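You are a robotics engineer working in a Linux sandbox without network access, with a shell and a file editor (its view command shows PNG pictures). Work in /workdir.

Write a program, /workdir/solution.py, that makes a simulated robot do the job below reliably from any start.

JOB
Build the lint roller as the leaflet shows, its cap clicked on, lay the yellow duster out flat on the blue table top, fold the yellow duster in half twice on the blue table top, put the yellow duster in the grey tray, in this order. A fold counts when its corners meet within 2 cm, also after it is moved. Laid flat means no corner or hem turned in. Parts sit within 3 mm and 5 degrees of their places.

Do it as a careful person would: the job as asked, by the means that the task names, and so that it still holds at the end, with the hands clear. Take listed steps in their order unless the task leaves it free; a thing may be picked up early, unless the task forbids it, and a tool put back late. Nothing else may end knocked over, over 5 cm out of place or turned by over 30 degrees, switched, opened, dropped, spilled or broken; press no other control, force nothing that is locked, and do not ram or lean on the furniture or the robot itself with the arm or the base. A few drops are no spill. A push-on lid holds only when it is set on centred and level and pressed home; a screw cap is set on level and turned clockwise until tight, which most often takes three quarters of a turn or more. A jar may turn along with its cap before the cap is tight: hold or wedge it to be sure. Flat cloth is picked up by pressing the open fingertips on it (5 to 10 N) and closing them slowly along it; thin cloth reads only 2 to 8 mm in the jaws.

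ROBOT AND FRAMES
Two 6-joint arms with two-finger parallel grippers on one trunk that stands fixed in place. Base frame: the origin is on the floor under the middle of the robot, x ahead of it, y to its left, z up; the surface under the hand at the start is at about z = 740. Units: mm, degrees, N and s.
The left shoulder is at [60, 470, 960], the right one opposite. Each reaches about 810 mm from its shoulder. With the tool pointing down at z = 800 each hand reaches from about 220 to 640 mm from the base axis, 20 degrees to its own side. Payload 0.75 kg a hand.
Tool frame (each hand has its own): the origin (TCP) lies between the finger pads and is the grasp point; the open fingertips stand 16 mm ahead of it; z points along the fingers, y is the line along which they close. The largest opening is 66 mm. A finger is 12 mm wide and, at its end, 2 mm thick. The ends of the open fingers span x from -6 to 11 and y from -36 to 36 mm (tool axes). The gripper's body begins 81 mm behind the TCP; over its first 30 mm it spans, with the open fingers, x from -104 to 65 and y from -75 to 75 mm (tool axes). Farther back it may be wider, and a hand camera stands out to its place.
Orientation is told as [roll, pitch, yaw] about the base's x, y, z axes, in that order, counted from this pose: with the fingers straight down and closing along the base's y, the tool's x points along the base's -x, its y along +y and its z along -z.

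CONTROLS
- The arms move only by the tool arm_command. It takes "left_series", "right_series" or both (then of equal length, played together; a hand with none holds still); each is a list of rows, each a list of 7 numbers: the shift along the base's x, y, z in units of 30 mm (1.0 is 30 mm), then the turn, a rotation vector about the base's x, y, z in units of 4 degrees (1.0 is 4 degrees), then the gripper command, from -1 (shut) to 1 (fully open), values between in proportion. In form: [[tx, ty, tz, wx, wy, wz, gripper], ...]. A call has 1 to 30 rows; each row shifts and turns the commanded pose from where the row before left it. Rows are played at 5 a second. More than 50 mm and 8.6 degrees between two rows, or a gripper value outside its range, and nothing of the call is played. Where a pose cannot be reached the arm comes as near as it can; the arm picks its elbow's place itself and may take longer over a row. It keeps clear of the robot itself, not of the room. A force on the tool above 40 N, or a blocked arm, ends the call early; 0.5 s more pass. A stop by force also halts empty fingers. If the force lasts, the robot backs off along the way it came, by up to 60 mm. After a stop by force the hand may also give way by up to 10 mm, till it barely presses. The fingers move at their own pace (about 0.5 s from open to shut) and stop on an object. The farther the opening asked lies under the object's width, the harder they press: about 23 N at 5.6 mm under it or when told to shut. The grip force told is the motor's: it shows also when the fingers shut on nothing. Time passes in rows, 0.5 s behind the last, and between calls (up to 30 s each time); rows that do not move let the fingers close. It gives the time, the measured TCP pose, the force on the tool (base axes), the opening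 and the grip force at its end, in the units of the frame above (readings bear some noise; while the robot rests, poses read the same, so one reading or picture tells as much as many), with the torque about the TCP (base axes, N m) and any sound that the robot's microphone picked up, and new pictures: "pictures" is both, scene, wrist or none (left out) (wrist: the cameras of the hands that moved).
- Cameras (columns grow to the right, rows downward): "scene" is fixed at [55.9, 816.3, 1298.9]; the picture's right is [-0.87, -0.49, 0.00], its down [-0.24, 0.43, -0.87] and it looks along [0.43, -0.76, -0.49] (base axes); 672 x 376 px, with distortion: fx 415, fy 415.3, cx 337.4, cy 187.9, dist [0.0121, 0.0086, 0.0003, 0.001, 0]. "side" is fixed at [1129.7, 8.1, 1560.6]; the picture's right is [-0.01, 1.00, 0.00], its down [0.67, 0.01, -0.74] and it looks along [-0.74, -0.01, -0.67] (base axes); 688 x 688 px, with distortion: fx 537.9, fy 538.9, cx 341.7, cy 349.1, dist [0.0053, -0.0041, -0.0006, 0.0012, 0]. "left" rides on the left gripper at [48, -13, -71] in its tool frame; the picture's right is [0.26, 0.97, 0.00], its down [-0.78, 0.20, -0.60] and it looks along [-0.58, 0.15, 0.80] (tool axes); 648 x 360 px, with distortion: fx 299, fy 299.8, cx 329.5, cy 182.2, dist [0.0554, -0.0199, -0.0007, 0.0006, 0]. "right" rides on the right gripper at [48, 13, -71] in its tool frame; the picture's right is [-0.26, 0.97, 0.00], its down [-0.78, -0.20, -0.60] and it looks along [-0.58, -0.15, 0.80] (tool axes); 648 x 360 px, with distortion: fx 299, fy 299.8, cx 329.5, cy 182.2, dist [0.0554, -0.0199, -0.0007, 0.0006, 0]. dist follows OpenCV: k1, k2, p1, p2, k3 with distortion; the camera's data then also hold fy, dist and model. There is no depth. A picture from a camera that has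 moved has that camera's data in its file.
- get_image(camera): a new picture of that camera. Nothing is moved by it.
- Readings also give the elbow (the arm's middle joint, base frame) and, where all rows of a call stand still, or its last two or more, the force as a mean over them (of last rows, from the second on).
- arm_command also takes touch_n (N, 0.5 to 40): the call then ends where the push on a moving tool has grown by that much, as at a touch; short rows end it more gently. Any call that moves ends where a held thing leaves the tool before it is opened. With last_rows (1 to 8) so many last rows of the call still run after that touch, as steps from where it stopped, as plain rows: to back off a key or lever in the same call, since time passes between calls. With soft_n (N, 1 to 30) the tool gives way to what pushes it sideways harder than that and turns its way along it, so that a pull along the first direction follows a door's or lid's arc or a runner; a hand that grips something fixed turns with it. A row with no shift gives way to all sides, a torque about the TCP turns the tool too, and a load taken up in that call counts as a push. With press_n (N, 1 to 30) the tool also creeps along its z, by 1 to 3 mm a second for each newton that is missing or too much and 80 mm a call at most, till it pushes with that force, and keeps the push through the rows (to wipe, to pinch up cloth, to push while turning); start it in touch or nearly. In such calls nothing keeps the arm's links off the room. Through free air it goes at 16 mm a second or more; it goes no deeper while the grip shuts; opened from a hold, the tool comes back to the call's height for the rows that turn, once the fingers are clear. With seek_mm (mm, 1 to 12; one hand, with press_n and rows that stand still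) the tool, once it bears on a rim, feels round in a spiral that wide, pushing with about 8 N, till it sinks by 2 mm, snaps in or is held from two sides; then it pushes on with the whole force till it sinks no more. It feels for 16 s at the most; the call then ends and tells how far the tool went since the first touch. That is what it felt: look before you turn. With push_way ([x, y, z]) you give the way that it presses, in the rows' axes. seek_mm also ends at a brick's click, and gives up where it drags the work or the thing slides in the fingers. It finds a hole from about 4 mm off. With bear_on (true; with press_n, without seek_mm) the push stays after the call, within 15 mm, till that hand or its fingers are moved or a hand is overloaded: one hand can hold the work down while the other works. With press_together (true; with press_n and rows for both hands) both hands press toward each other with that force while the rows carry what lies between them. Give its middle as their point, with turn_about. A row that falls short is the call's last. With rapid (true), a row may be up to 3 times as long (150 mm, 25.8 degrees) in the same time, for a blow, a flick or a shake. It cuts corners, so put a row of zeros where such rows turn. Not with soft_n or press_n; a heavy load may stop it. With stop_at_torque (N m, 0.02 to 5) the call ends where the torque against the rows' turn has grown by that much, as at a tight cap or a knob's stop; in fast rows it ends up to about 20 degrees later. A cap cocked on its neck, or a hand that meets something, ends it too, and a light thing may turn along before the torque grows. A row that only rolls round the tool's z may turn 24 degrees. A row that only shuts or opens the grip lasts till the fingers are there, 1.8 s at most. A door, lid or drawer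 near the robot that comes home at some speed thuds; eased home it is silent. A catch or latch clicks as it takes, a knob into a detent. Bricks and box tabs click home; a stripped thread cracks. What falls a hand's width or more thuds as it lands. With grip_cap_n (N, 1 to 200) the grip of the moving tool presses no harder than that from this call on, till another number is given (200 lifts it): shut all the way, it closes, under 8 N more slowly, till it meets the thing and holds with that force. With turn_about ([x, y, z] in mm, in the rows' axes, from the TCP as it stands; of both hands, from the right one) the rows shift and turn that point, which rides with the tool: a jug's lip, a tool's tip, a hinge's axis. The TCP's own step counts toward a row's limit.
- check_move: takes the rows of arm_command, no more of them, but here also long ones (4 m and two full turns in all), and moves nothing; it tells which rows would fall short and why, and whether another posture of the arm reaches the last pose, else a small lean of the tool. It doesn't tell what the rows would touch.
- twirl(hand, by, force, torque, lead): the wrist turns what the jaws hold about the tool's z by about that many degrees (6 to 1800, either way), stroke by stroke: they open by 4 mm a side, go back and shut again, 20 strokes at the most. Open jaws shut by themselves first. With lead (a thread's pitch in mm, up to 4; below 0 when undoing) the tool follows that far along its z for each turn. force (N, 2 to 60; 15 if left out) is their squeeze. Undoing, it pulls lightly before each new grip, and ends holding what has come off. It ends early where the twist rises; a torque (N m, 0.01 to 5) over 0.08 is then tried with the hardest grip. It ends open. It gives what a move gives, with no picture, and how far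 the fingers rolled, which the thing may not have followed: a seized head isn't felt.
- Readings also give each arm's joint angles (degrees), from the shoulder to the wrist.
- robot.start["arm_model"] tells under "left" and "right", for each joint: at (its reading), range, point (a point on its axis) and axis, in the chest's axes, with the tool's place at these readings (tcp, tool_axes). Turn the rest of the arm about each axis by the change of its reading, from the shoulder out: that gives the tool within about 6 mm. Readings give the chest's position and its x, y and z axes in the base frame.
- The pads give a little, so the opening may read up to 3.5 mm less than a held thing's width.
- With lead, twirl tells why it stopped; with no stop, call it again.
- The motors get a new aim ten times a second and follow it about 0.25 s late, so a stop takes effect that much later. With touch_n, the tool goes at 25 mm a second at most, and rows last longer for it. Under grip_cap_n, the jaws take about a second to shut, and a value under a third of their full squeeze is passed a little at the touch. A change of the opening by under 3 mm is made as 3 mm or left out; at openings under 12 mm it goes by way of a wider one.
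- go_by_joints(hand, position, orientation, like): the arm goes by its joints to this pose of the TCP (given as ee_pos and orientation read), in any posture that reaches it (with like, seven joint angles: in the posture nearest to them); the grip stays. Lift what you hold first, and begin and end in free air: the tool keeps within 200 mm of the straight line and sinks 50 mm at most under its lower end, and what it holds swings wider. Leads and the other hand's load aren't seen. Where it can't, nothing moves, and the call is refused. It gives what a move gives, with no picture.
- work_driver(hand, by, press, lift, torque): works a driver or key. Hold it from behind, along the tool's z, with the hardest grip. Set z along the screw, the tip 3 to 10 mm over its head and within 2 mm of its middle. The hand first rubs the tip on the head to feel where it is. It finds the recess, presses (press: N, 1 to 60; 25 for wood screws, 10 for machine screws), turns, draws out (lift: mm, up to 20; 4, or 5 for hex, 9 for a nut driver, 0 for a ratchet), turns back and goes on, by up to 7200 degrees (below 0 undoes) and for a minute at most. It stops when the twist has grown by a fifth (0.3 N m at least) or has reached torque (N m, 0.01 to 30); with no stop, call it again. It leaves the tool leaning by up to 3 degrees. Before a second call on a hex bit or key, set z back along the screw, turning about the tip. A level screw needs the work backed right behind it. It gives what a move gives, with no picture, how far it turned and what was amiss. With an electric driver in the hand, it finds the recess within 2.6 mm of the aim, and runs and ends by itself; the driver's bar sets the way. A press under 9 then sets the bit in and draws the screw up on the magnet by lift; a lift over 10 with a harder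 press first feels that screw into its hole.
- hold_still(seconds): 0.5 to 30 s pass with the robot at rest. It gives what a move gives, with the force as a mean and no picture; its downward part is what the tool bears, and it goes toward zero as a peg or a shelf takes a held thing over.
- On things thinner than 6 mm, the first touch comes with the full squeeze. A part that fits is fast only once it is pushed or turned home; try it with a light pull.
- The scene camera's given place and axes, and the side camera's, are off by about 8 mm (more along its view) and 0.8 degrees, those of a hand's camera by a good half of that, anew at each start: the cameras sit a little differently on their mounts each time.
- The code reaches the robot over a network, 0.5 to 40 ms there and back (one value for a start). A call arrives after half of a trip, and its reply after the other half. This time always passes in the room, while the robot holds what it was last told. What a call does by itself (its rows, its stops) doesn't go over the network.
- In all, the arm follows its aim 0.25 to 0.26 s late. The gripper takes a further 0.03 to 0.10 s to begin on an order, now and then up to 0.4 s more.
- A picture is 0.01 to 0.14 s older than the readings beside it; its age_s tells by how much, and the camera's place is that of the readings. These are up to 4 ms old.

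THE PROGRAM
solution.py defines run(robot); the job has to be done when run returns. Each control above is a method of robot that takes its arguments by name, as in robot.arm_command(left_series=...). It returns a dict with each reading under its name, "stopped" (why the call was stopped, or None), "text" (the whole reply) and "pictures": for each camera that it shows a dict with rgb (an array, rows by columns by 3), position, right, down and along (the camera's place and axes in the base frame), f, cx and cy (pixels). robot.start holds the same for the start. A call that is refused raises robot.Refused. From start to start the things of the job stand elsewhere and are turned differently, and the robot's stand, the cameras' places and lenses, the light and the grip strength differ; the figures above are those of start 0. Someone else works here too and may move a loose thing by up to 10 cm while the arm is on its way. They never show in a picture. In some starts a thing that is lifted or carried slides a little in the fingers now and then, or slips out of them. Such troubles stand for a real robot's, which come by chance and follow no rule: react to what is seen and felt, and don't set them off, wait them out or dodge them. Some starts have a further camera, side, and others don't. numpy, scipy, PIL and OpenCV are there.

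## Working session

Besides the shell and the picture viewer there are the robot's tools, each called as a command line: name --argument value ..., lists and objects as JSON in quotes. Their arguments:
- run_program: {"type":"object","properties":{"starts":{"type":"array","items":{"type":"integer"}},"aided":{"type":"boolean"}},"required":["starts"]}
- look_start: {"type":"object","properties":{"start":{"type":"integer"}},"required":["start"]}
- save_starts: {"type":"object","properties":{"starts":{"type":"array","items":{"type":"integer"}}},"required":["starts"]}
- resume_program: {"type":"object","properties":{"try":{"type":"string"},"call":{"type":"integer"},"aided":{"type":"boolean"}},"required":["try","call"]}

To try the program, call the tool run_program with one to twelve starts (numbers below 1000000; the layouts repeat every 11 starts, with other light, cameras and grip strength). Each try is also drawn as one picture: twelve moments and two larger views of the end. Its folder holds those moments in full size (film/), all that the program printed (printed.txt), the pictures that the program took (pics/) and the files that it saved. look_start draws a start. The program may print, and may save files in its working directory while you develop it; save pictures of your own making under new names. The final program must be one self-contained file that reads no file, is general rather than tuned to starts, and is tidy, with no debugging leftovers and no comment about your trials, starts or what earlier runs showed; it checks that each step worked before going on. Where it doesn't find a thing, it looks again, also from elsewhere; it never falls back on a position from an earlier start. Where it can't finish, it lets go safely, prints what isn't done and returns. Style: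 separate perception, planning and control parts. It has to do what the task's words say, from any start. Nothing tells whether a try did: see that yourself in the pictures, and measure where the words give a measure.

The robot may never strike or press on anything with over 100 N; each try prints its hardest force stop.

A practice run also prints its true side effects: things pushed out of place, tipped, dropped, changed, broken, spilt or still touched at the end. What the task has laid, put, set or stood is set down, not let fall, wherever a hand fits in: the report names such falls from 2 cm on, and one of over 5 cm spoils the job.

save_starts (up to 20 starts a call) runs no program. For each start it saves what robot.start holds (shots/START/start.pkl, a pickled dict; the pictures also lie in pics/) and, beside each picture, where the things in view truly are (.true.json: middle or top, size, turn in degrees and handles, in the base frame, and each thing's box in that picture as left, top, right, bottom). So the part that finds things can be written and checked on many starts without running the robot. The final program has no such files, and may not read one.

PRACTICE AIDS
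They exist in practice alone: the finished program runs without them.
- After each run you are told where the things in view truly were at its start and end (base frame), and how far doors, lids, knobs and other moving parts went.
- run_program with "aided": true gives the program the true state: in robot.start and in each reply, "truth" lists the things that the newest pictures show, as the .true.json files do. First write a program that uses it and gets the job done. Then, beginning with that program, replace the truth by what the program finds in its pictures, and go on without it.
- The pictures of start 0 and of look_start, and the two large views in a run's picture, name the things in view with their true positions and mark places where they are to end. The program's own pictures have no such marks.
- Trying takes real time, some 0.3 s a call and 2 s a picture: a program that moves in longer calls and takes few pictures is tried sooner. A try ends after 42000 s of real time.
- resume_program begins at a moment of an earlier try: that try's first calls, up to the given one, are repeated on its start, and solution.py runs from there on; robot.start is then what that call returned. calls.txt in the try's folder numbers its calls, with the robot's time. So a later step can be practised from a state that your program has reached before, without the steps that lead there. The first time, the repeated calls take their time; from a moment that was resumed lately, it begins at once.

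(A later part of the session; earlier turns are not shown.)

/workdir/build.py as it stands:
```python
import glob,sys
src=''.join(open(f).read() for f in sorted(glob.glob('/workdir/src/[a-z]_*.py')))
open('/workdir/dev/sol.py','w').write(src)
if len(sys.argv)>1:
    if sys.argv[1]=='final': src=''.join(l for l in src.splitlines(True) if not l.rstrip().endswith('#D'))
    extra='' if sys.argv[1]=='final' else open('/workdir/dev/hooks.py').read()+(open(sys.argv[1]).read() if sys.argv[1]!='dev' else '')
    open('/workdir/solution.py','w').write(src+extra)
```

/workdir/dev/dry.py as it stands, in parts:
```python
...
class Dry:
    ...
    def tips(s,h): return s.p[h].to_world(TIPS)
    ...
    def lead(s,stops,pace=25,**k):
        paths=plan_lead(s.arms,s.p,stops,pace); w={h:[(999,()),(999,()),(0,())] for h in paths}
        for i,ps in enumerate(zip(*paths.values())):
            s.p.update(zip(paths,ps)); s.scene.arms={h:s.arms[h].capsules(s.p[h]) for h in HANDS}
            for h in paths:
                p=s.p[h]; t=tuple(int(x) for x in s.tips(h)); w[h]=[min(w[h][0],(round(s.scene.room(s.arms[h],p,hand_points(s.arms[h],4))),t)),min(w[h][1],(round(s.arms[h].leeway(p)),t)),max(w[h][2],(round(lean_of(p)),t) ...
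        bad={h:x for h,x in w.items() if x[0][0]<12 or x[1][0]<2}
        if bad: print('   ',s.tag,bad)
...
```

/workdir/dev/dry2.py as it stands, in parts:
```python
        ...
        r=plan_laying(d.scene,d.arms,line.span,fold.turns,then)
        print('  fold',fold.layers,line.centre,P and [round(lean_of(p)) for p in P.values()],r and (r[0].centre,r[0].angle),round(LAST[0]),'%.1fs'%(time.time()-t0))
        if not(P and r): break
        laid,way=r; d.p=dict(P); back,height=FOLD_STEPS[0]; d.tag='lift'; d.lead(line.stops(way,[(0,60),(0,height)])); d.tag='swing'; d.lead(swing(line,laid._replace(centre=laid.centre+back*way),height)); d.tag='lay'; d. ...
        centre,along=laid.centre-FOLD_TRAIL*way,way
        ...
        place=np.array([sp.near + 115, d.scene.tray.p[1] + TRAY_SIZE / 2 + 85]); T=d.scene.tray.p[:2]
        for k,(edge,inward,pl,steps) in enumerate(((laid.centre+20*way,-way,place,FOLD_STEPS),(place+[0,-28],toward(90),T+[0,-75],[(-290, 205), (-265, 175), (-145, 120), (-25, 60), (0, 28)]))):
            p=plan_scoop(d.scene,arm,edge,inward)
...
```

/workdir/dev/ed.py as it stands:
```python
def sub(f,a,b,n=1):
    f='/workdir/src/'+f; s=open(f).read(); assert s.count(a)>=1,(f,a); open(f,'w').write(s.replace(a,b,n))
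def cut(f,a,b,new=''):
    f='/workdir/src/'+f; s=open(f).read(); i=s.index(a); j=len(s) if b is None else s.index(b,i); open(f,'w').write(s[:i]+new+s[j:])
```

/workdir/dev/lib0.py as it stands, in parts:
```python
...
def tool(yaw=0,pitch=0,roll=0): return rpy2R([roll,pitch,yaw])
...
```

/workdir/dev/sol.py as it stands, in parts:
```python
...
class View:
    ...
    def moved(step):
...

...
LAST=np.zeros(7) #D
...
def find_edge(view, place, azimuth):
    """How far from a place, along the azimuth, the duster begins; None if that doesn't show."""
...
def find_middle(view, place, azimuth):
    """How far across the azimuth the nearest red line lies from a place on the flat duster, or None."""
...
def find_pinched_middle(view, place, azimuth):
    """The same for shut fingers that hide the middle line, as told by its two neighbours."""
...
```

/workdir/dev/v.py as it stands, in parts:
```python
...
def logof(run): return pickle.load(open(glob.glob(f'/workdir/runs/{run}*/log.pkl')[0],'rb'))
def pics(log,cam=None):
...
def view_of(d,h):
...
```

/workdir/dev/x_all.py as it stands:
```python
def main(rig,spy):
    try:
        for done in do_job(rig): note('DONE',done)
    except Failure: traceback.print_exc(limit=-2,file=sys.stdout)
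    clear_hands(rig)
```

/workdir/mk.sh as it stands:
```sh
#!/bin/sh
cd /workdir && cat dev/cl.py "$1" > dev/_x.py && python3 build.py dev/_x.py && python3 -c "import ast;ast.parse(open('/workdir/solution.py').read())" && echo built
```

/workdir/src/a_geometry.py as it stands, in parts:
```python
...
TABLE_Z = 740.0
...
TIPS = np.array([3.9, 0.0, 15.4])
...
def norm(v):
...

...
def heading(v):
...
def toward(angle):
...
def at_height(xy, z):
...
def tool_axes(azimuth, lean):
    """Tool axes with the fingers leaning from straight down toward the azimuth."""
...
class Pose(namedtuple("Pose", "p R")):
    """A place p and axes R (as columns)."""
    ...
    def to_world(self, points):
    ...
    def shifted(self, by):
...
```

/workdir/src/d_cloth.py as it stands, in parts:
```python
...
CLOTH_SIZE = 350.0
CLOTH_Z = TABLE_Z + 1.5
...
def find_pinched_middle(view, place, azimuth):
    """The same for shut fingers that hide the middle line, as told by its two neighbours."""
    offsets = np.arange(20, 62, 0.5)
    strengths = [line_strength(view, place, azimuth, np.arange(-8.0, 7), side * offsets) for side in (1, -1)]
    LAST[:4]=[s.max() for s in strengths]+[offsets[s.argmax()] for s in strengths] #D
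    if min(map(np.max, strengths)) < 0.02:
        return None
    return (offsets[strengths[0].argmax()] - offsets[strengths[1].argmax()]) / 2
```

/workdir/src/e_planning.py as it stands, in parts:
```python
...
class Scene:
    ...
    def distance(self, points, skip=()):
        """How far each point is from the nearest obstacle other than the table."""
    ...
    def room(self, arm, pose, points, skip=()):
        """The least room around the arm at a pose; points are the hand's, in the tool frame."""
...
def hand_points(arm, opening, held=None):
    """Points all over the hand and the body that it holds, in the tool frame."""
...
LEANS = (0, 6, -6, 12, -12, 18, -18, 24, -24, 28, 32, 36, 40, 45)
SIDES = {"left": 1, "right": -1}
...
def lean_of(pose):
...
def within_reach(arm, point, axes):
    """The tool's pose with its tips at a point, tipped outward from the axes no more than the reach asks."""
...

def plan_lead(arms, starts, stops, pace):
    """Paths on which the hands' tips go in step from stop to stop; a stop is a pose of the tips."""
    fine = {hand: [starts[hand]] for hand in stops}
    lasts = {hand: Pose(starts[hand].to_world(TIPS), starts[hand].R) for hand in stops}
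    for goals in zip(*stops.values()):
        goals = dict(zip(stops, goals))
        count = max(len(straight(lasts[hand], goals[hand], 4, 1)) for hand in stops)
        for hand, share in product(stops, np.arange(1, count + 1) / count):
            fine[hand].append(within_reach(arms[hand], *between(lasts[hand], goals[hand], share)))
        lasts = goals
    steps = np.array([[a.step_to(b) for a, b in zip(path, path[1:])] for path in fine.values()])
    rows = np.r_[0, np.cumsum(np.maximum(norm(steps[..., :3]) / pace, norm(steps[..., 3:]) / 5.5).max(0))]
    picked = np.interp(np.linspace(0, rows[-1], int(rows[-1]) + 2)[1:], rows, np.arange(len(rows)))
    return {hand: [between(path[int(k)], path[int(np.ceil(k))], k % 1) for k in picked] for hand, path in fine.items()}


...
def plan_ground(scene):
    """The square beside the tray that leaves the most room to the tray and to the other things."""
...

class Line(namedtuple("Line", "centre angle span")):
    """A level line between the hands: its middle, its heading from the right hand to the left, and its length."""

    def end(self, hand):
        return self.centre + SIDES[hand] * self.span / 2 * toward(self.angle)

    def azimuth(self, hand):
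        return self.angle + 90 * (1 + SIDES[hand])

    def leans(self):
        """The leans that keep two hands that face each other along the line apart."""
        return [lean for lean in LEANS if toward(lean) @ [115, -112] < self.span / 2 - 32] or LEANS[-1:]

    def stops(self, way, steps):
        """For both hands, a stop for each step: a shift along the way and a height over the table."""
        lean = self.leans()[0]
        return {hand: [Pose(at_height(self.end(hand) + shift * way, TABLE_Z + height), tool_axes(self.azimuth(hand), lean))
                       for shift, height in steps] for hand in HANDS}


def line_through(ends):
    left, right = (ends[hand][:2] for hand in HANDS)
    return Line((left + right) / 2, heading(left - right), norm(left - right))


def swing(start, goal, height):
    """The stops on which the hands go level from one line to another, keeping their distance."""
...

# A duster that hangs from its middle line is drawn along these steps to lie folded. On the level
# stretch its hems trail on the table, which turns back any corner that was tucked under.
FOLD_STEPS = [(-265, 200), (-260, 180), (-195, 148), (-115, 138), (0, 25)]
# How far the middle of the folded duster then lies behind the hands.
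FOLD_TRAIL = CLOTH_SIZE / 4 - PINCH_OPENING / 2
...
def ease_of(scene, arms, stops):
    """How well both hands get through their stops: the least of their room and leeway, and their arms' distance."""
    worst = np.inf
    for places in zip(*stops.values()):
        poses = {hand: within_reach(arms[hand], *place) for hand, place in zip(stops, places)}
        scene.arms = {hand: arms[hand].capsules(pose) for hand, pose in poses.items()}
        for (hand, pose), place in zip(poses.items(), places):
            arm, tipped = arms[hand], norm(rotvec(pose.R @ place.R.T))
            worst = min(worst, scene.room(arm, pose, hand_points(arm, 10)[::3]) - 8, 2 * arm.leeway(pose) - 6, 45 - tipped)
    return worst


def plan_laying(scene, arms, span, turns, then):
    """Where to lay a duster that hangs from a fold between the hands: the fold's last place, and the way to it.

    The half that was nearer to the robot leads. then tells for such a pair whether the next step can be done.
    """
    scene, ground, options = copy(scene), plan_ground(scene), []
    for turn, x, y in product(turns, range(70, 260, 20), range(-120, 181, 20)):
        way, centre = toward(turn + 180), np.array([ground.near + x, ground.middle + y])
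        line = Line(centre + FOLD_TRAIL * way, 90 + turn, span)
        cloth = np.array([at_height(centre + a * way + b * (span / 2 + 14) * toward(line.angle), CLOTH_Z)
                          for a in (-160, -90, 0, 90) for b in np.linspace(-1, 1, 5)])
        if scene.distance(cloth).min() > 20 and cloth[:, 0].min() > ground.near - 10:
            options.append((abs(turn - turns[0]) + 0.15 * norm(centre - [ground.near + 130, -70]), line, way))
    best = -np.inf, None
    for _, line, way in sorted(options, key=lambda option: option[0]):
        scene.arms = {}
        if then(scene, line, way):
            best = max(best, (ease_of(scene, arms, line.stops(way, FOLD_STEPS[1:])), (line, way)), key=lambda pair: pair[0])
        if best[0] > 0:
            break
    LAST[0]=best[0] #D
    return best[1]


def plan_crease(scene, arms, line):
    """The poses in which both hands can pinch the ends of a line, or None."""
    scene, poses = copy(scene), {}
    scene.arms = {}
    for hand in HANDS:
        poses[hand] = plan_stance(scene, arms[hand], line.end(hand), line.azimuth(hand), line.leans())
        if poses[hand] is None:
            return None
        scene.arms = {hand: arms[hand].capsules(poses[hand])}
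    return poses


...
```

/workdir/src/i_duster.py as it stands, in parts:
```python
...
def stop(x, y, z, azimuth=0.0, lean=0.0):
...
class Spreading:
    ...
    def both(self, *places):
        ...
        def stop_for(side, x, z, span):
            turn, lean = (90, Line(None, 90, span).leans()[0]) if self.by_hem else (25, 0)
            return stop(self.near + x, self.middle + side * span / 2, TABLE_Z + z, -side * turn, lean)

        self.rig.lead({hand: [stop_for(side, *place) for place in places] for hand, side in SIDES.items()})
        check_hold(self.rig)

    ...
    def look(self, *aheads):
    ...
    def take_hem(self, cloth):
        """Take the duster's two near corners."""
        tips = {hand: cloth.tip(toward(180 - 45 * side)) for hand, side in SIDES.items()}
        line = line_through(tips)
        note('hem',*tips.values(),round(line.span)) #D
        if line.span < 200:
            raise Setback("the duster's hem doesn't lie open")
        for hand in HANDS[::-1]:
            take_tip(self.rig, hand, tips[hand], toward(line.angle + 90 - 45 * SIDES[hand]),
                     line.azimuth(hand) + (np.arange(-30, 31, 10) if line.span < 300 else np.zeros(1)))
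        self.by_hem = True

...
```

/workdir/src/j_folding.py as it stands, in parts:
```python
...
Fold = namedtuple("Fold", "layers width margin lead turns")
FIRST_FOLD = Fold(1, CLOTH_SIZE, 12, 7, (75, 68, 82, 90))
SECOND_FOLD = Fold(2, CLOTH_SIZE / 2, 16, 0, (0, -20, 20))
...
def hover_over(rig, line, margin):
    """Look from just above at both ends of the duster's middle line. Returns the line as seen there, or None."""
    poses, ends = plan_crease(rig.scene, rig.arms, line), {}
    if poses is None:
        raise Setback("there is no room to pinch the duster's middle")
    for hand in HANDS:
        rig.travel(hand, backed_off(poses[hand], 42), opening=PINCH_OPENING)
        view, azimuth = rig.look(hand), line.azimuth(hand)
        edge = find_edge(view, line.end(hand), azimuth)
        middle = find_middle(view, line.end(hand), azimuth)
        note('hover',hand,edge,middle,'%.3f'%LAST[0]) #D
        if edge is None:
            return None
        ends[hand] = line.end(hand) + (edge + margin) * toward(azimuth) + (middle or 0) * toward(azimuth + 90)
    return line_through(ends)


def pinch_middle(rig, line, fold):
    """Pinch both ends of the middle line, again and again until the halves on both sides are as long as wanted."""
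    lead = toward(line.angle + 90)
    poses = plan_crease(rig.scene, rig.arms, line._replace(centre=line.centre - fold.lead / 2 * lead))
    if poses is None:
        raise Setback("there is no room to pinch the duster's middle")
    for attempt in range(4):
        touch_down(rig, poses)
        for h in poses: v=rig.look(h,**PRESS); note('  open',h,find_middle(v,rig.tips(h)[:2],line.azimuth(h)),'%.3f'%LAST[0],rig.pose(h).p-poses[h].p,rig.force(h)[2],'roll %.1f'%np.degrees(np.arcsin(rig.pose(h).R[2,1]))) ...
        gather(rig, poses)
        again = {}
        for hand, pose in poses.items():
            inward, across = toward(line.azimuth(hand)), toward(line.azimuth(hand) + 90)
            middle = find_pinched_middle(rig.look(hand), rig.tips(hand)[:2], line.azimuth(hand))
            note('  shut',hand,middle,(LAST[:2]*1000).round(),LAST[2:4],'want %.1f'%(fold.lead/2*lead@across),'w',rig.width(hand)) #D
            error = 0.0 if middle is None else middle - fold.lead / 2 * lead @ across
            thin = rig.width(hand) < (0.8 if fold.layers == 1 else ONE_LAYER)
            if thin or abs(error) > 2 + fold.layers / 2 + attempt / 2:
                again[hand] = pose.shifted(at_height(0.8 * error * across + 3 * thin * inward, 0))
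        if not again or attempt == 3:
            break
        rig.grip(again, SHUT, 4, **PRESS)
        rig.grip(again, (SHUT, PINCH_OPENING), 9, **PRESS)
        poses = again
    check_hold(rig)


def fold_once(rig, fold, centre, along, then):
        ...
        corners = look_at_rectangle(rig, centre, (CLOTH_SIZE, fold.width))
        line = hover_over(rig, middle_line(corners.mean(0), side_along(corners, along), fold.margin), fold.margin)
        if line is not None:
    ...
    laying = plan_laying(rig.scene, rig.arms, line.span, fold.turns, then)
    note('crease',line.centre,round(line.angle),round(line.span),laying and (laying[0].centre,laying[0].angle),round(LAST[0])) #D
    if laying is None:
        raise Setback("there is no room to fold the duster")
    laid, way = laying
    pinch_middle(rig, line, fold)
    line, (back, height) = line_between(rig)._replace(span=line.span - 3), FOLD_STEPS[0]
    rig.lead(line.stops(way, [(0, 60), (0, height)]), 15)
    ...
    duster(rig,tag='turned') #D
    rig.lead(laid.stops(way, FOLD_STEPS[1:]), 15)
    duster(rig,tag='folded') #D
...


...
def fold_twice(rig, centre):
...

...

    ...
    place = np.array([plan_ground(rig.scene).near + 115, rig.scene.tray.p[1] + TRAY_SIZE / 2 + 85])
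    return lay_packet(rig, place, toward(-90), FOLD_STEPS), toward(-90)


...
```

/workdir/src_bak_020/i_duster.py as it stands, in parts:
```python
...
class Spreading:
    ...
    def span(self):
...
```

```bash
cd /workdir/dev; cat > t43.py <<'E'
from v import *; import sol; from sol import *
for s in (41,46,47,51):
    log=logof(f'023_start{s}')
    for i,c,p in pics(log,('left','right')):
        d=log[i]
        if 'fold/' in d['tag'] and 'pinch' in d['tag']:
            v=view_of(d,c); t=v.tool.to_world(TIPS); az=heading(v.tool.R[:,1])-90
            if v.opening>30: print(s,d['n'],c,'edge',find_edge(v,t[:2],az),'mid',find_middle(v,t[:2],az),'%.3f'%LAST[0],end=' | ')
            else: print('shut',find_pinched_middle(v,t[:2],az),(LAST[:2]*1000).round(),LAST[2:4])
    del log
E
python3 t43.py
```

```text
41 700 left edge -11.5 mid -3.0 0.112 | shut 2.75 [159. 182.] [46.5 41. ]
41 710 right edge -6.5 mid -1.5 0.078 | shut -3.0 [141. 142.] [40. 46.]
41 747 left edge -9.5 mid 3.5 0.060 | shut 4.5 [106.  25.] [49. 40.]
41 758 right edge -6.0 mid -6.0 0.096 | shut -6.0 [ 97. 180.] [43.5 55.5]
46 1569 left edge -9.5 mid -3.0 0.110 | shut -0.25 [142. 159.] [43.5 44. ]
46 1579 right edge -12.5 mid 1.5 0.088 | shut 1.0 [197. 181.] [44. 42.]
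46 1617 left edge -9.0 mid 2.5 0.077 | shut 4.0 [135.  35.] [47.5 39.5]
46 1627 right edge -4.5 mid -2.0 0.082 | shut None [  2. 121.] [21. 39.]
47 618 left edge -8.5 mid 0.5 0.103 | shut 4.25 [188. 169.] [47.  38.5]
47 630 right edge -14.0 mid 4.5 0.139 | shut -3.25 [153. 153.] [40.5 47. ]
51 1099 left edge -8.5 mid 3.5 0.098 | shut 3.0 [191. 210.] [47.5 41.5]
51 1109 right edge -12.5 mid -3.0 0.096 | shut -2.5 [147. 158.] [41. 46.]
```

```bash
cd /workdir/dev; python3 - <<'E'
from ed import *
f='e_planning.py'
cut(f,'class Line(','def line_through(','''class Line(namedtuple("Line", "centre angle span")):
    """A level line between the hands: its middle, its heading from the right hand to the left, and its length."""

    def end(self, hand):
        return self.centre + SIDES[hand] * self.span / 2 * toward(self.angle)

    def inward(self, hand):
        return self.angle + 90 * (1 + SIDES[hand])

    def azimuth(self, hand):
        """On a long line both hands face to the right, so that they can turn far; on a short one they face each other."""
        return self.inward("left" if self.span > 0.8 * CLOTH_SIZE else hand)

    def stops(self, way, steps):
        """For both hands, a stop for each step: a shift along the way and a height over the table."""
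        lean = leans_apart(self.span)[0]
        return {hand: [Pose(at_height(self.end(hand) + shift * way, TABLE_Z + height), tool_axes(self.azimuth(hand), lean))
                       for shift, height in steps] for hand in HANDS}


def leans_apart(span):
    """The leans that keep two hands apart that face each other over a span."""
    return [lean for lean in LEANS if toward(lean) @ [115, -112] < span / 2 - 32] or LEANS[-1:]


''')
sub(f,'line.azimuth(hand), line.leans())','line.azimuth(hand), leans_apart(line.span))')
sub(f,'def plan_lead(','''def given_room(scene, arm, stop, way):
    """A stop of the shut fingers, moved along a way by as little as keeps the hand clear of the things on the table."""
    scene, points = copy(scene), hand_points(arm, 4)
    scene.arms = {}
    return max((stop.shifted(by * way) for by in range(0, 61, 10)),
               key=lambda moved: min(scene.room(arm, within_reach(arm, *moved), points), 18) - 0.05 * norm(moved.p - stop.p))


def plan_lead(''')
cut(f,'# A duster that hangs from its middle line','# How far the middle of the folded','''def ramp(length):
    """The steps along which a duster that hangs from its fold is laid down.

    On the nearly level stretch its hems trail on the table, which turns back any corner that got tucked under.
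    """
    return [(-length - 5, 200), (-length, 180), (-0.75 * length, 148), (-63 - 0.2 * length, 138), (0, 25)]


''')
sub(f,'45 - tipped)','60 - tipped)')
cut(f,'def plan_laying(','def plan_crease(','''def plan_laying(scene, arms, span, turns, then):
    """How to lay down a duster that hangs from a fold between the hands, with its near half leading.

    Gives the fold's last place, the way to it and the ramp's steps; then tells whether the next step can follow.
    """
    scene, ground, options = copy(scene), plan_ground(scene), []
    for turn, length, x, y in product(turns, (260, 230, 200), range(70, 260, 10), range(-120, 121, 15)):
        way, centre = toward(turn + 180), np.array([ground.near + x, ground.middle + y])
        line = Line(centre + FOLD_TRAIL * way, 90 + turn, span)
        cloth = centre + np.array([a * way + b * (span / 2 + 14) * toward(line.angle)
                                   for a in (100 - length, -90, 0, 90) for b in np.linspace(-1, 1, 7)])
        gap = min(scene.distance(np.insert(cloth, 2, CLOTH_Z, 1)).min(), cloth[:, 0].min() - scene.front + 15)
        strain = sum(max(norm(line.end(hand) - back * way - arms[hand].shoulder[:2]) - reach, 0) ** 2
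                     for hand in HANDS for back, reach in ((0, 620), (length, 660)))
        if gap > 10:
            options.append((strain / 150 + max(30 - gap, 0) ** 2 / 8 + 0.4 * (260 - length) + 0.3 * abs(turn - turns[0])
                            + 0.03 * norm(centre - [ground.near + 130, -40]), line, way, ramp(length)))
    best, tried = (-np.inf, None), []
    for _, line, way, steps in sorted(options, key=lambda option: option[0]):
        scene.arms = {}
        if not any(norm(line.centre - old) < 8 for old in tried) and then(scene, line, way):
            ease = ease_of(scene, arms, line.stops(way, steps[1:]))
            best = max(best, (ease, (line, way, steps)), key=lambda pair: pair[0])
            tried.append(line.centre)
        if best[0] > 0 or len(tried) > 60:
            break
    LAST[0]=max(best[0],-999) #D
    return best[1]


''')
f='i_duster.py'
sub(f,'''            turn, lean = (90, Line(None, 90, span).leans()[0]) if self.by_hem else (25, 0)
            return stop(self.near + x, self.middle + side * span / 2, TABLE_Z + z, -side * turn, lean)

        self.rig.lead({hand: [stop_for(side, *place) for place in places] for hand, side in SIDES.items()})
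''','''            turn, lean = (90, leans_apart(span)[0]) if self.by_hem else (25, 0)
            return stop(self.near + x, self.middle + side * span / 2, TABLE_Z + z, -side * turn, lean)

        places = np.vstack([places[:1]] + [np.linspace(a, b, 4)[1:] for a, b in zip(places, places[1:])])
        stops = {hand: [stop_for(side, *place) for place in places] for hand, side in SIDES.items()}
        stops["left"] = [given_room(self.rig.scene, self.rig.arms["left"], place, np.array([0, -1, 0]))
                         for place in stops["left"]]
        self.rig.lead(stops)
''')
sub(f,'line.azimuth(hand) + (np','line.inward(hand) + (np')
f='j_folding.py'
sub(f,'(75, 68, 82, 90)','(90, 82, 75, 68, 98, 105)')
sub(f,'view, azimuth = rig.look(hand), line.azimuth(hand)','view, azimuth = rig.look(hand), line.inward(hand)')
sub(f,'rig.tips(h)[:2],line.azimuth(h))','rig.tips(h)[:2],line.inward(h))')
sub(f,'toward(line.azimuth(hand)), toward(line.azimuth(hand) + 90)','toward(line.inward(hand)), toward(line.inward(hand) + 90)')
sub(f,'rig.tips(hand)[:2], line.azimuth(hand))','rig.tips(hand)[:2], line.inward(hand))')
sub(f,'laid, way = laying','laid, way, steps = laying')
sub(f,'line.span - 3), FOLD_STEPS[0]','line.span - 3), steps[0]')
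sub(f,'laid.stops(way, FOLD_STEPS[1:])','laid.stops(way, steps[1:])')
sub(f,'toward(-90), FOLD_STEPS)','toward(-90), ramp(260))')
sub(f,'(laying[0].centre,laying[0].angle)','(laying[0].centre,laying[0].angle,laying[2][1][0])')
sub('d_cloth.py','np.arange(-8.0, 7)','np.arange(-7.0, 8)')
s=open('dry2.py').read().replace('laid,way=r;','laid,way,FOLD_STEPS=r;').replace('-way,place,FOLD_STEPS)','-way,place,ramp(260))').replace('r[0].angle)','r[0].angle,r[2][1][0])').replace("d.lead(laid.stops(way,FOLD_STEPS[1:]))","d.lead(laid.stops(way,FOLD_STEPS[1:])); print('     tilts',[[round(lean_of(within_reach(d.arms[h],*s))) for s in ss] for h,ss in laid.stops(way,FOLD_STEPS[1:]).items()])")
open('dry2.py','w').write(s)
s=open('dry.py').read().replace("x[0][0]<12 or x[1][0]<2","(x[0][0]<12 and s.tag[:6]!='relay1' and x[0][1][2]>741) or x[1][0]<2"); open('dry.py','w').write(s)
E
cd ..; python3 build.py; cd dev; python3 dry2.py 0 1 2 3 4 > /tmp/a.txt & python3 dry2.py 5 6 7 8 9 10 > /tmp/b.txt; wait; cat /tmp/a.txt /tmp/b.txt | cut -c1-250
```

```text
L 0 ground 226 -48 gap 38
  fold 1 [404. -48.] [0, 0] (array([ 389. , -171.3]), 165, -200) 3 7.1s
    lay {'left': [(11, (230, -128, 765)), (5, (230, -128, 765)), (12, (230, -128, 765))]}
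     tilts [[0, 0, 0, 12], [39, 26, 16, 0]]
  fold 2 [ 406. -108.] [32, 32] (array([300.5, -33. ]), 90, -260) 3 9.1s
     tilts [[38, 32, 32, 32], [32, 32, 32, 32]]
L 1 ground 260 0 gap 38
  fold 1 [438.   0.] [0, 0] (array([ 420. , -125.5]), 180, -200) 3 6.5s
     tilts [[0, 0, 0, 12], [57, 43, 33, 13]]
  fold 2 [420. -60.] [32, 32] (array([304.5, -30. ]), 90, -260) 3 8.2s
     tilts [[39, 32, 32, 32], [32, 32, 32, 32]]
L 2 ground 264 -58 gap 32
  fold 1 [442. -58.] [0, 0] (array([ 434.9, -167.9]), 172, -200) 3 5.8s
     tilts [[0, 0, 0, 19], [51, 38, 28, 7]]
  fold 2 [ 444. -103.] [32, 32] (array([308.5, -28. ]), 90, -260) 4 7.6s
     tilts [[39, 32, 32, 32], [33, 32, 32, 32]]
L 3 ground 226 -56 gap 38
  fold 1 [404. -56.] [0, 0] (array([ 389. , -179.3]), 165, -200) 1 5.7s
    lay {'left': [(9, (230, -136, 765)), (5, (230, -136, 765)), (14, (230, -136, 765))]}
     tilts [[0, 0, 0, 14], [38, 25, 15, 0]]
  fold 2 [ 406. -116.] [32, 32] (array([300.5, -41. ]), 90, -260) 3 7.4s
     tilts [[39, 32, 32, 32], [32, 32, 32, 32]]
L 4 ground 226 0 gap 38
  fold 1 [404.   0.] [0, 0] (array([ 386. , -125.5]), 180, -200) 4 5.7s
     tilts [[0, 0, 0, 10], [49, 36, 26, 5]]
  fold 2 [386. -60.] [32, 32] (array([300.5, -30. ]), 90, -260) 3 7.7s
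     tilts [[38, 32, 32, 32], [32, 32, 32, 32]]
L 5 ground 226 -28 gap 14
  fold 1 [404. -28.] [0, 0] (array([ 386. , -138.5]), 180, -200) 4 6.1s
     tilts [[0, 0, 0, 13], [46, 33, 24, 4]]
  fold 2 [386. -73.] [32, 32] (array([300.5, -28. ]), 90, -260) 3 8.1s
     tilts [[38, 32, 32, 32], [32, 32, 32, 32]]
L 6 ground 226 -52 gap 38
  fold 1 [404. -52.] [0, 0] (array([ 389. , -175.3]), 165, -200) 2 6.1s
    lay {'left': [(10, (230, -132, 765)), (5, (230, -132, 765)), (13, (230, -132, 765))]}
     tilts [[0, 0, 0, 13], [39, 26, 15, 0]]
  fold 2 [ 406. -112.] [32, 32] (array([300.5, -37. ]), 90, -260) 3 7.8s
     tilts [[39, 32, 32, 32], [32, 32, 32, 32]]
L 7 ground 226 -152 gap 38
  fold 1 [ 404. -152.] [0, 0] (array([ 386. , -157.5]), 180, -200) 2 6.3s
    lay {'left': [(10, (222, -157, 765)), (4, (222, -157, 765)), (18, (222, -157, 765))]}
     tilts [[0, 0, 0, 18], [42, 30, 21, 1]]
  fold 2 [386. -92.] [32, 32] (array([ 304.5, -174.4]), 110, -260) 2 9.1s
    lay {'left': [(10, (279, -106, 765)), (5, (279, -106, 765)), (34, (521, -18, 918))]}
     tilts [[34, 32, 32, 32], [35, 32, 32, 32]]
L 8 ground 226 -100 gap 38
  fold 1 [ 404. -100.] [0, 0] (array([ 389. , -178.3]), 165, -200) 1 5.9s
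    lay {'left': [(9, (230, -135, 765)), (5, (230, -135, 765)), (13, (230, -135, 765))]}
     tilts [[0, 0, 0, 13], [38, 25, 15, 0]]
  fold 2 [ 406. -115.] [32, 32] (array([310.5, -40. ]), 90, -260) 0 8.2s
    lay {'left': [(5, (507, 32, 888)), (6, (310, 32, 765)), (40, (567, 32, 918))]}
     tilts [[41, 32, 32, 32], [33, 32, 32, 32]]
L 9 ground 226 -104 gap 38
  fold 1 [ 404. -104.] [0, 0] (array([ 389. , -182.3]), 165, -200) 0 5.8s
    lay {'left': [(8, (230, -139, 765)), (5, (230, -139, 765)), (14, (230, -139, 765))]}
     tilts [[0, 0, 0, 14], [37, 25, 14, 0]]
  fold 2 [ 406. -119.] [32, 32] (array([300.5, -59. ]), 90, -260) 4 8.2s
     tilts [[42, 32, 32, 32], [32, 32, 32, 32]]
L 10 ground 226 -60 gap 22
  fold 1 [404. -60.] [0, 0] (array([ 389. , -168.3]), 165, -200) 3 5.8s
    lay {'left': [(11, (230, -125, 765)), (5, (230, -125, 765)), (11, (230, -125, 765))]}
     tilts [[0, 0, 0, 11], [40, 27, 17, 0]]
  fold 2 [ 406. -105.] [32, 32] (array([300.5, -30. ]), 90, -260) 3 7.7s
     tilts [[38, 32, 32, 32], [32, 32, 32, 32]]
```

```bash
cd /workdir; sed -i 's|strain / 150|strain / 400|' src/e_planning.py; python3 build.py; (cd dev; python3 dry2.py 0 1 7 8 | cut -c1-150); sed -i 's/^LIMIT=.*/LIMIT=4200/' dev/cl.py; ./mk.sh dev/x_all.py; python3 - <<'E'
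import ast,builtins,sys
src=open('/workdir/solution.py').read(); t=ast.parse(src)
names=set(dir(builtins))
for n in ast.walk(t):
    if isinstance(n,(ast.FunctionDef,ast.ClassDef)): names.add(n.name)
    elif isinstance(n,ast.Name) and isinstance(n.ctx,(ast.Store,ast.Del)): names.add(n.id)
    elif isinstance(n,ast.arg): names.add(n.arg)
    elif isinstance(n,ast.alias): names.add((n.asname or n.name).split('.')[0])
    elif isinstance(n,ast.ExceptHandler) and n.name: names.add(n.name)
print({n.id for n in ast.walk(t) if isinstance(n,ast.Name) and n.id not in names})
E
```

```text
L 0 ground 226 -48 gap 38
  fold 1 [404. -48.] [0, 0] (array([ 386. , -158.5]), 180, -260) 1 5.9s
    lay {'left': [(9, (222, -158, 765)), (4, (222, -158, 765)), (19, (222, -158, 765))]}
     tilts [[0, 0, 0, 19], [56, 38, 23, 1]]
  fold 2 [386. -93.] [32, 32] (array([300.5, -33. ]), 90, -260) 3 7.8s
     tilts [[38, 32, 32, 32], [32, 32, 32, 32]]
L 1 ground 260 0 gap 38
  fold 1 [438.   0.] [0, 0] (array([ 430. , -125.5]), 180, -200) -1 11.4s
    swing {'right': [(94, (594, 79, 940)), (1, (594, 79, 940)), (63, (594, 79, 940))]}
     tilts [[0, 0, 0, 13], [60, 46, 36, 15]]
  fold 2 [430. -60.] [32, 32] (array([314.5, -30. ]), 90, -260) 6 13.2s
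     tilts [[41, 32, 32, 32], [34, 32, 32, 32]]
L 7 ground 226 -152 gap 38
  fold 1 [ 404. -152.] [0, 0] (array([ 386. , -157.5]), 180, -230) 2 6.0s
    lay {'left': [(10, (222, -157, 765)), (4, (222, -157, 765)), (18, (222, -157, 765))]}
     tilts [[0, 0, 0, 18], [48, 34, 22, 1]]
  fold 2 [386. -92.] [32, 32] (array([ 300.5, -107. ]), 90, -260) 7 8.7s
    swing {'left': [(10, (526, -31, 939)), (15, (565, -34, 940)), (52, (565, -34, 940))]}
    lay {'left': [(11, (518, -34, 899)), (7, (300, -34, 765)), (49, (557, -34, 918))]}
     tilts [[50, 36, 32, 32], [32, 32, 32, 32]]
L 8 ground 226 -100 gap 38
  fold 1 [ 404. -100.] [0, 0] (array([ 386. , -165.5]), 180, -260) 0 5.9s
    lay {'left': [(8, (222, -165, 765)), (4, (222, -165, 765)), (20, (222, -165, 765))]}
     tilts [[0, 0, 0, 20], [54, 37, 21, 0]]
  fold 2 [ 386. -100.] [32, 32] (array([310.5, -40. ]), 90, -260) 0 7.9s
    lay {'left': [(5, (507, 32, 888)), (6, (310, 32, 765)), (40, (567, 32, 918))]}
     tilts [[41, 32, 32, 32], [33, 32, 32, 32]]
built
set()
```

run_program --starts '[52,53,54,55,56,57,58,59,60,61,62,63]' --aided true

```text
start 52: the program ran to its end; ended at 2044 s after 1259 calls; force stops 0; side effects: none; picture: runs/036_start52/film.png
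truly, at the start (base frame, mm): roller drum middle [483.0, 105.0, 784.0], turned 107.0 degrees; bearing ring middle [421.0, 382.0, 746.0], turned 118.0 degrees; fresh lint roll middle [259.0, 358.0, 790.0], turned 22.0 degrees; roller cover middle [397.0, 261.0, 802.0], turned -131.0 degrees; roller end cap middle [393.0, 124.0, 749.0], turned -100.0 degrees; yellow duster middle [448.0, -138.0, 758.0], its own corners [[474.0, -24.0, 763.0], [438.0, -124.0, 741.0], [386.0, -263.0, 741.0], [515.0, -126.0, 773.0]], 18% lying open; blue table top top [560.0, -95.0, 740.0], turned -90.0 degrees; tray top [390.0, -440.0, 744.0], turned -90.0 degrees; lint roller handle middle [490.0, 175.0, 849.0], turned -90.0 degrees; grey tray middle [390.0, -440.0, 755.0], turned -90.0 degrees
truly, at the end (base frame, mm): roller cover middle [491.0, 174.0, 903.0], turned -55.0 degrees; yellow duster middle [388.0, -454.0, 750.0], its own corners [[357.0, -345.0, 745.0], [306.0, -350.0, 745.0], [327.0, -372.0, 756.0], [324.0, -387.0, 762.0]], 28% lying open; blue table top top [560.0, -95.0, 740.0], turned -90.0 degrees; tray top [390.0, -440.0, 744.0], turned -90.0 degrees; grey tray middle [390.0, -440.0, 755.0], turned -90.0 degrees; lint roller handle middle [490.0, 175.0, 849.0], turned -90.0 degrees

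start 53: the program ran to its end; ended at 1847 s after 1148 calls; force stops 0; side effects: none; picture: runs/036_start53/film.png
truly, at the start (base frame, mm): roller drum middle [344.0, 177.0, 784.0], turned -156.0 degrees; bearing ring middle [303.0, 370.0, 746.0], turned -155.0 degrees; fresh lint roll middle [278.0, -59.0, 790.0], turned -131.0 degrees; roller cover middle [270.0, 251.0, 802.0], turned 89.0 degrees; roller end cap middle [423.0, 366.0, 749.0], turned 129.0 degrees; yellow duster middle [507.0, -85.0, 758.0], its own corners [[542.0, 35.0, 759.0], [503.0, -64.0, 741.0], [428.0, -197.0, 741.0], [565.0, -73.0, 797.0]], 20% lying open; blue table top top [560.0, -95.0, 740.0], turned -90.0 degrees; tray top [390.0, -440.0, 744.0], turned -90.0 degrees; lint roller handle middle [490.0, 175.0, 849.0], turned -90.0 degrees; leaflet middle [710.0, 187.0, 873.0], turned -89.0 degrees; grey tray middle [390.0, -440.0, 755.0], turned -90.0 degrees
truly, at the end (base frame, mm): roller cover middle [490.0, 175.0, 903.0], turned 175.0 degrees; yellow duster middle [379.0, -97.0, 754.0], its own corners [[390.0, 63.0, 745.0], [379.0, -275.0, 741.0], [399.0, -249.0, 748.0], [326.0, 65.0, 741.0]], 23% lying open; blue table top top [560.0, -95.0, 740.0], turned -90.0 degrees; tray top [390.0, -440.0, 744.0], turned -90.0 degrees; grey tray middle [390.0, -440.0, 755.0], turned -90.0 degrees; lint roller handle middle [490.0, 175.0, 849.0], turned -88.0 degrees; model drawer unit middle [330.0, 780.0, 769.0], turned -90.0 degrees

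start 54: the program ran to its end; ended at 1689 s after 1059 calls; force stops 3, the hardest at 49 N; side effects: none; picture: runs/036_start54/film.png
truly, at the start (base frame, mm): roller drum middle [400.0, 141.0, 784.0], turned -29.0 degrees; bearing ring middle [391.0, 42.0, 746.0], turned 112.0 degrees; fresh lint roll middle [481.0, 116.0, 790.0], turned 69.0 degrees; roller cover middle [302.0, 302.0, 802.0], turned -10.0 degrees; roller end cap middle [328.0, 136.0, 749.0], turned -124.0 degrees; yellow duster middle [462.0, -98.0, 761.0], its own corners [[515.0, 9.0, 756.0], [451.0, -92.0, 741.0], [358.0, -149.0, 741.0], [531.0, -105.0, 769.0]], 19% lying open; blue table top top [560.0, -45.0, 740.0], turned -90.0 degrees; tray top [390.0, -390.0, 744.0], turned -90.0 degrees; lint roller handle middle [490.0, 225.0, 849.0], turned -90.0 degrees; leaflet middle [692.0, 302.0, 873.0], turned -102.0 degrees
truly, at the end (base frame, mm): roller cover middle [492.0, 224.0, 903.0], turned 87.0 degrees; yellow duster middle [368.0, -35.0, 759.0], its own corners [[357.0, 6.0, 743.0], [370.0, -244.0, 741.0], [377.0, -24.0, 748.0], [361.0, 115.0, 741.0]], 26% lying open; blue table top top [560.0, -45.0, 740.0], turned -90.0 degrees; tray top [390.0, -390.0, 744.0], turned -90.0 degrees; grey tray middle [390.0, -390.0, 755.0], turned -90.0 degrees; lint roller handle middle [490.0, 225.0, 849.0], turned -89.0 degrees

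start 55: the simulator could not run this start; take another

start 56: the program ran to its end; ended at 1751 s after 1126 calls; force stops 0; side effects: none; picture: runs/036_start56/film.png
truly, at the start (base frame, mm): roller drum middle [360.0, 122.0, 784.0], turned -81.0 degrees; bearing ring middle [511.0, 365.0, 746.0], turned 53.0 degrees; fresh lint roll middle [301.0, 260.0, 790.0], turned 88.0 degrees; roller cover middle [377.0, 196.0, 802.0], turned 178.0 degrees; roller end cap middle [418.0, 327.0, 749.0], turned 86.0 degrees; yellow duster middle [536.0, -24.0, 763.0], its own corners [[595.0, 71.0, 746.0], [526.0, -4.0, 741.0], [431.0, -62.0, 741.0], [600.0, -45.0, 761.0]], 18% lying open; blue table top top [610.0, 5.0, 740.0], turned -90.0 degrees; tray top [440.0, -340.0, 744.0], turned -90.0 degrees; lint roller handle middle [540.0, 275.0, 849.0], turned -90.0 degrees; grey tray middle [440.0, -340.0, 755.0], turned -90.0 degrees
truly, at the end (base frame, mm): roller cover middle [542.0, 274.0, 903.0], turned -74.0 degrees; yellow duster middle [401.0, -3.0, 758.0], its own corners [[470.0, 113.0, 742.0], [399.0, -191.0, 747.0], [414.0, -55.0, 741.0], [395.0, 53.0, 754.0]], 29% lying open; blue table top top [610.0, 5.0, 740.0], turned -90.0 degrees; tray top [440.0, -340.0, 744.0], turned -90.0 degrees; grey tray middle [440.0, -340.0, 755.0], turned -90.0 degrees; lint roller handle middle [540.0, 275.0, 849.0], turned -90.0 degrees

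start 57: the simulator could not run this start; take another

start 58: the program ran to its end; ended at 1785 s after 1068 calls; force stops 0; side effects: none; picture: runs/036_start58/film.png
truly, at the start (base frame, mm): roller drum middle [322.0, 168.0, 784.0], turned -48.0 degrees; bearing ring middle [306.0, 338.0, 746.0], turned -147.0 degrees; fresh lint roll middle [402.0, 222.0, 790.0], turned 15.0 degrees; roller cover middle [610.0, 371.0, 802.0], turned -35.0 degrees; roller end cap middle [212.0, 192.0, 749.0], turned 137.0 degrees; yellow duster middle [517.0, -117.0, 762.0], its own corners [[605.0, -31.0, 768.0], [506.0, -91.0, 741.0], [398.0, -151.0, 741.0], [585.0, -128.0, 768.0]], 20% lying open; blue table top top [560.0, -45.0, 740.0], turned -90.0 degrees; tray top [390.0, -390.0, 744.0], turned -90.0 degrees; lint roller handle middle [490.0, 225.0, 849.0], turned -90.0 degrees
truly, at the end (base frame, mm): roller cover middle [488.0, 224.0, 903.0], turned 15.0 degrees; yellow duster middle [350.0, -308.0, 770.0], its own corners [[359.0, -192.0, 741.0], [412.0, -370.0, 745.0], [333.0, -296.0, 745.0], [375.0, -245.0, 753.0]], 19% lying open; blue table top top [560.0, -45.0, 740.0], turned -90.0 degrees; tray top [390.0, -390.0, 744.0], turned -90.0 degrees; grey tray middle [390.0, -390.0, 755.0], turned -90.0 degrees; lint roller handle middle [489.0, 225.0, 849.0], turned -90.0 degrees

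start 59: the program ran to its end; ended at 1770 s after 1103 calls; force stops 0; side effects: none; picture: runs/036_start59/film.png
truly, at the start (base frame, mm): roller drum middle [251.0, 101.0, 784.0], turned -35.0 degrees; bearing ring middle [523.0, 111.0, 746.0], turned -113.0 degrees; fresh lint roll middle [421.0, 366.0, 790.0], turned -69.0 degrees; roller cover middle [262.0, 370.0, 802.0], turned 33.0 degrees; roller end cap middle [434.0, 210.0, 749.0], turned 3.0 degrees; yellow duster middle [494.0, -39.0, 763.0], its own corners [[543.0, 60.0, 745.0], [477.0, -35.0, 741.0], [392.0, -90.0, 742.0], [566.0, -65.0, 742.0]], 18% lying open; blue table top top [560.0, 5.0, 740.0], turned -90.0 degrees; tray top [390.0, -340.0, 744.0], turned -90.0 degrees; lint roller handle middle [490.0, 275.0, 849.0], turned -90.0 degrees; grey tray middle [390.0, -340.0, 755.0], turned -90.0 degrees
truly, at the end (base frame, mm): roller cover middle [491.0, 273.0, 903.0], turned 155.0 degrees; yellow duster middle [363.0, 65.0, 754.0], its own corners [[337.0, 195.0, 763.0], [476.0, -35.0, 755.0], [322.0, -32.0, 742.0], [398.0, 64.0, 767.0]], 30% lying open; blue table top top [560.0, 5.0, 740.0], turned -90.0 degrees; tray top [390.0, -340.0, 744.0], turned -90.0 degrees; grey tray middle [390.0, -340.0, 755.0], turned -90.0 degrees; lint roller handle middle [490.0, 275.0, 849.0], turned -91.0 degrees

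start 60: the simulator could not run this start; take another

start 61: the simulator could not run this start; take another

start 62: the program ran to its end; ended at 334 s after 225 calls; force stops 0; side effects: none; picture: runs/036_start62/film.png
truly, at the start (base frame, mm): roller drum middle [393.0, 209.0, 784.0], turned 146.0 degrees; bearing ring middle [357.0, 27.0, 746.0], turned -159.0 degrees; fresh lint roll middle [316.0, 329.0, 790.0], turned -138.0 degrees; roller cover middle [490.0, 236.0, 802.0], turned -123.0 degrees; roller end cap middle [293.0, 104.0, 749.0], turned -70.0 degrees; yellow duster middle [516.0, -216.0, 761.0], its own corners [[553.0, -104.0, 762.0], [509.0, -210.0, 741.0], [432.0, -316.0, 741.0], [584.0, -200.0, 750.0]], 18% lying open; blue table top top [560.0, -145.0, 740.0], turned -90.0 degrees; tray top [390.0, -490.0, 744.0], turned -90.0 degrees; lint roller handle middle [490.0, 125.0, 849.0], turned -90.0 degrees; grey tray middle [390.0, -490.0, 755.0], turned -90.0 degrees; leaflet middle [684.0, 126.0, 873.0], turned -88.0 degrees
truly, at the end (base frame, mm): roller drum middle [490.0, 125.0, 897.0], turned -173.0 degrees; bearing ring middle [490.0, 125.0, 847.0], turned -153.0 degrees; fresh lint roll middle [405.0, 195.0, 764.0], turned -116.0 degrees; roller cover middle [490.0, 236.0, 802.0], turned -123.0 degrees; roller end cap middle [293.0, 104.0, 749.0], turned -70.0 degrees; yellow duster middle [516.0, -216.0, 761.0], its own corners [[553.0, -104.0, 762.0], [509.0, -210.0, 741.0], [432.0, -316.0, 741.0], [584.0, -200.0, 750.0]], 18% lying open; blue table top top [560.0, -145.0, 740.0], turned -90.0 degrees; tray top [390.0, -490.0, 744.0], turned -90.0 degrees; grey tray middle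 [390.0, -490.0, 755.0], turned -90.0 degrees; model drawer unit middle [330.0, 730.0, 769.0], turned -90.0 degrees; model waste basket middle [430.0, 730.0, 755.0], turned -90.0 degrees

start 63: the program ran to its end; ended at 1684 s after 1012 calls; force stops 0; side effects: none; picture: runs/036_start63/film.png
truly, at the start (base frame, mm): roller drum middle [483.0, 105.0, 784.0], turned 107.0 degrees; bearing ring middle [421.0, 382.0, 746.0], turned 118.0 degrees; fresh lint roll middle [259.0, 358.0, 790.0], turned 22.0 degrees; roller cover middle [397.0, 261.0, 802.0], turned -131.0 degrees; roller end cap middle [393.0, 124.0, 749.0], turned -100.0 degrees; yellow duster middle [448.0, -138.0, 758.0], its own corners [[474.0, -24.0, 763.0], [438.0, -124.0, 741.0], [386.0, -263.0, 741.0], [515.0, -126.0, 773.0]], 18% lying open; blue table top top [560.0, -95.0, 740.0], turned -90.0 degrees; tray top [390.0, -440.0, 744.0], turned -90.0 degrees; lint roller handle middle [490.0, 175.0, 849.0], turned -90.0 degrees; grey tray middle [390.0, -440.0, 755.0], turned -90.0 degrees
truly, at the end (base frame, mm): roller cover middle [489.0, 174.0, 903.0], turned -54.0 degrees; yellow duster middle [391.0, -136.0, 749.0], its own corners [[357.0, 38.0, 746.0], [384.0, 26.0, 743.0], [380.0, -310.0, 741.0], [370.0, -280.0, 786.0]], 32% lying open; blue table top top [560.0, -95.0, 740.0], turned -90.0 degrees; tray top [407.0, -449.0, 744.0], turned -94.0 degrees; grey tray middle [407.0, -449.0, 755.0], turned -94.0 degrees; lint roller handle middle [490.0, 175.0, 849.0], turned -94.0 degrees
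```

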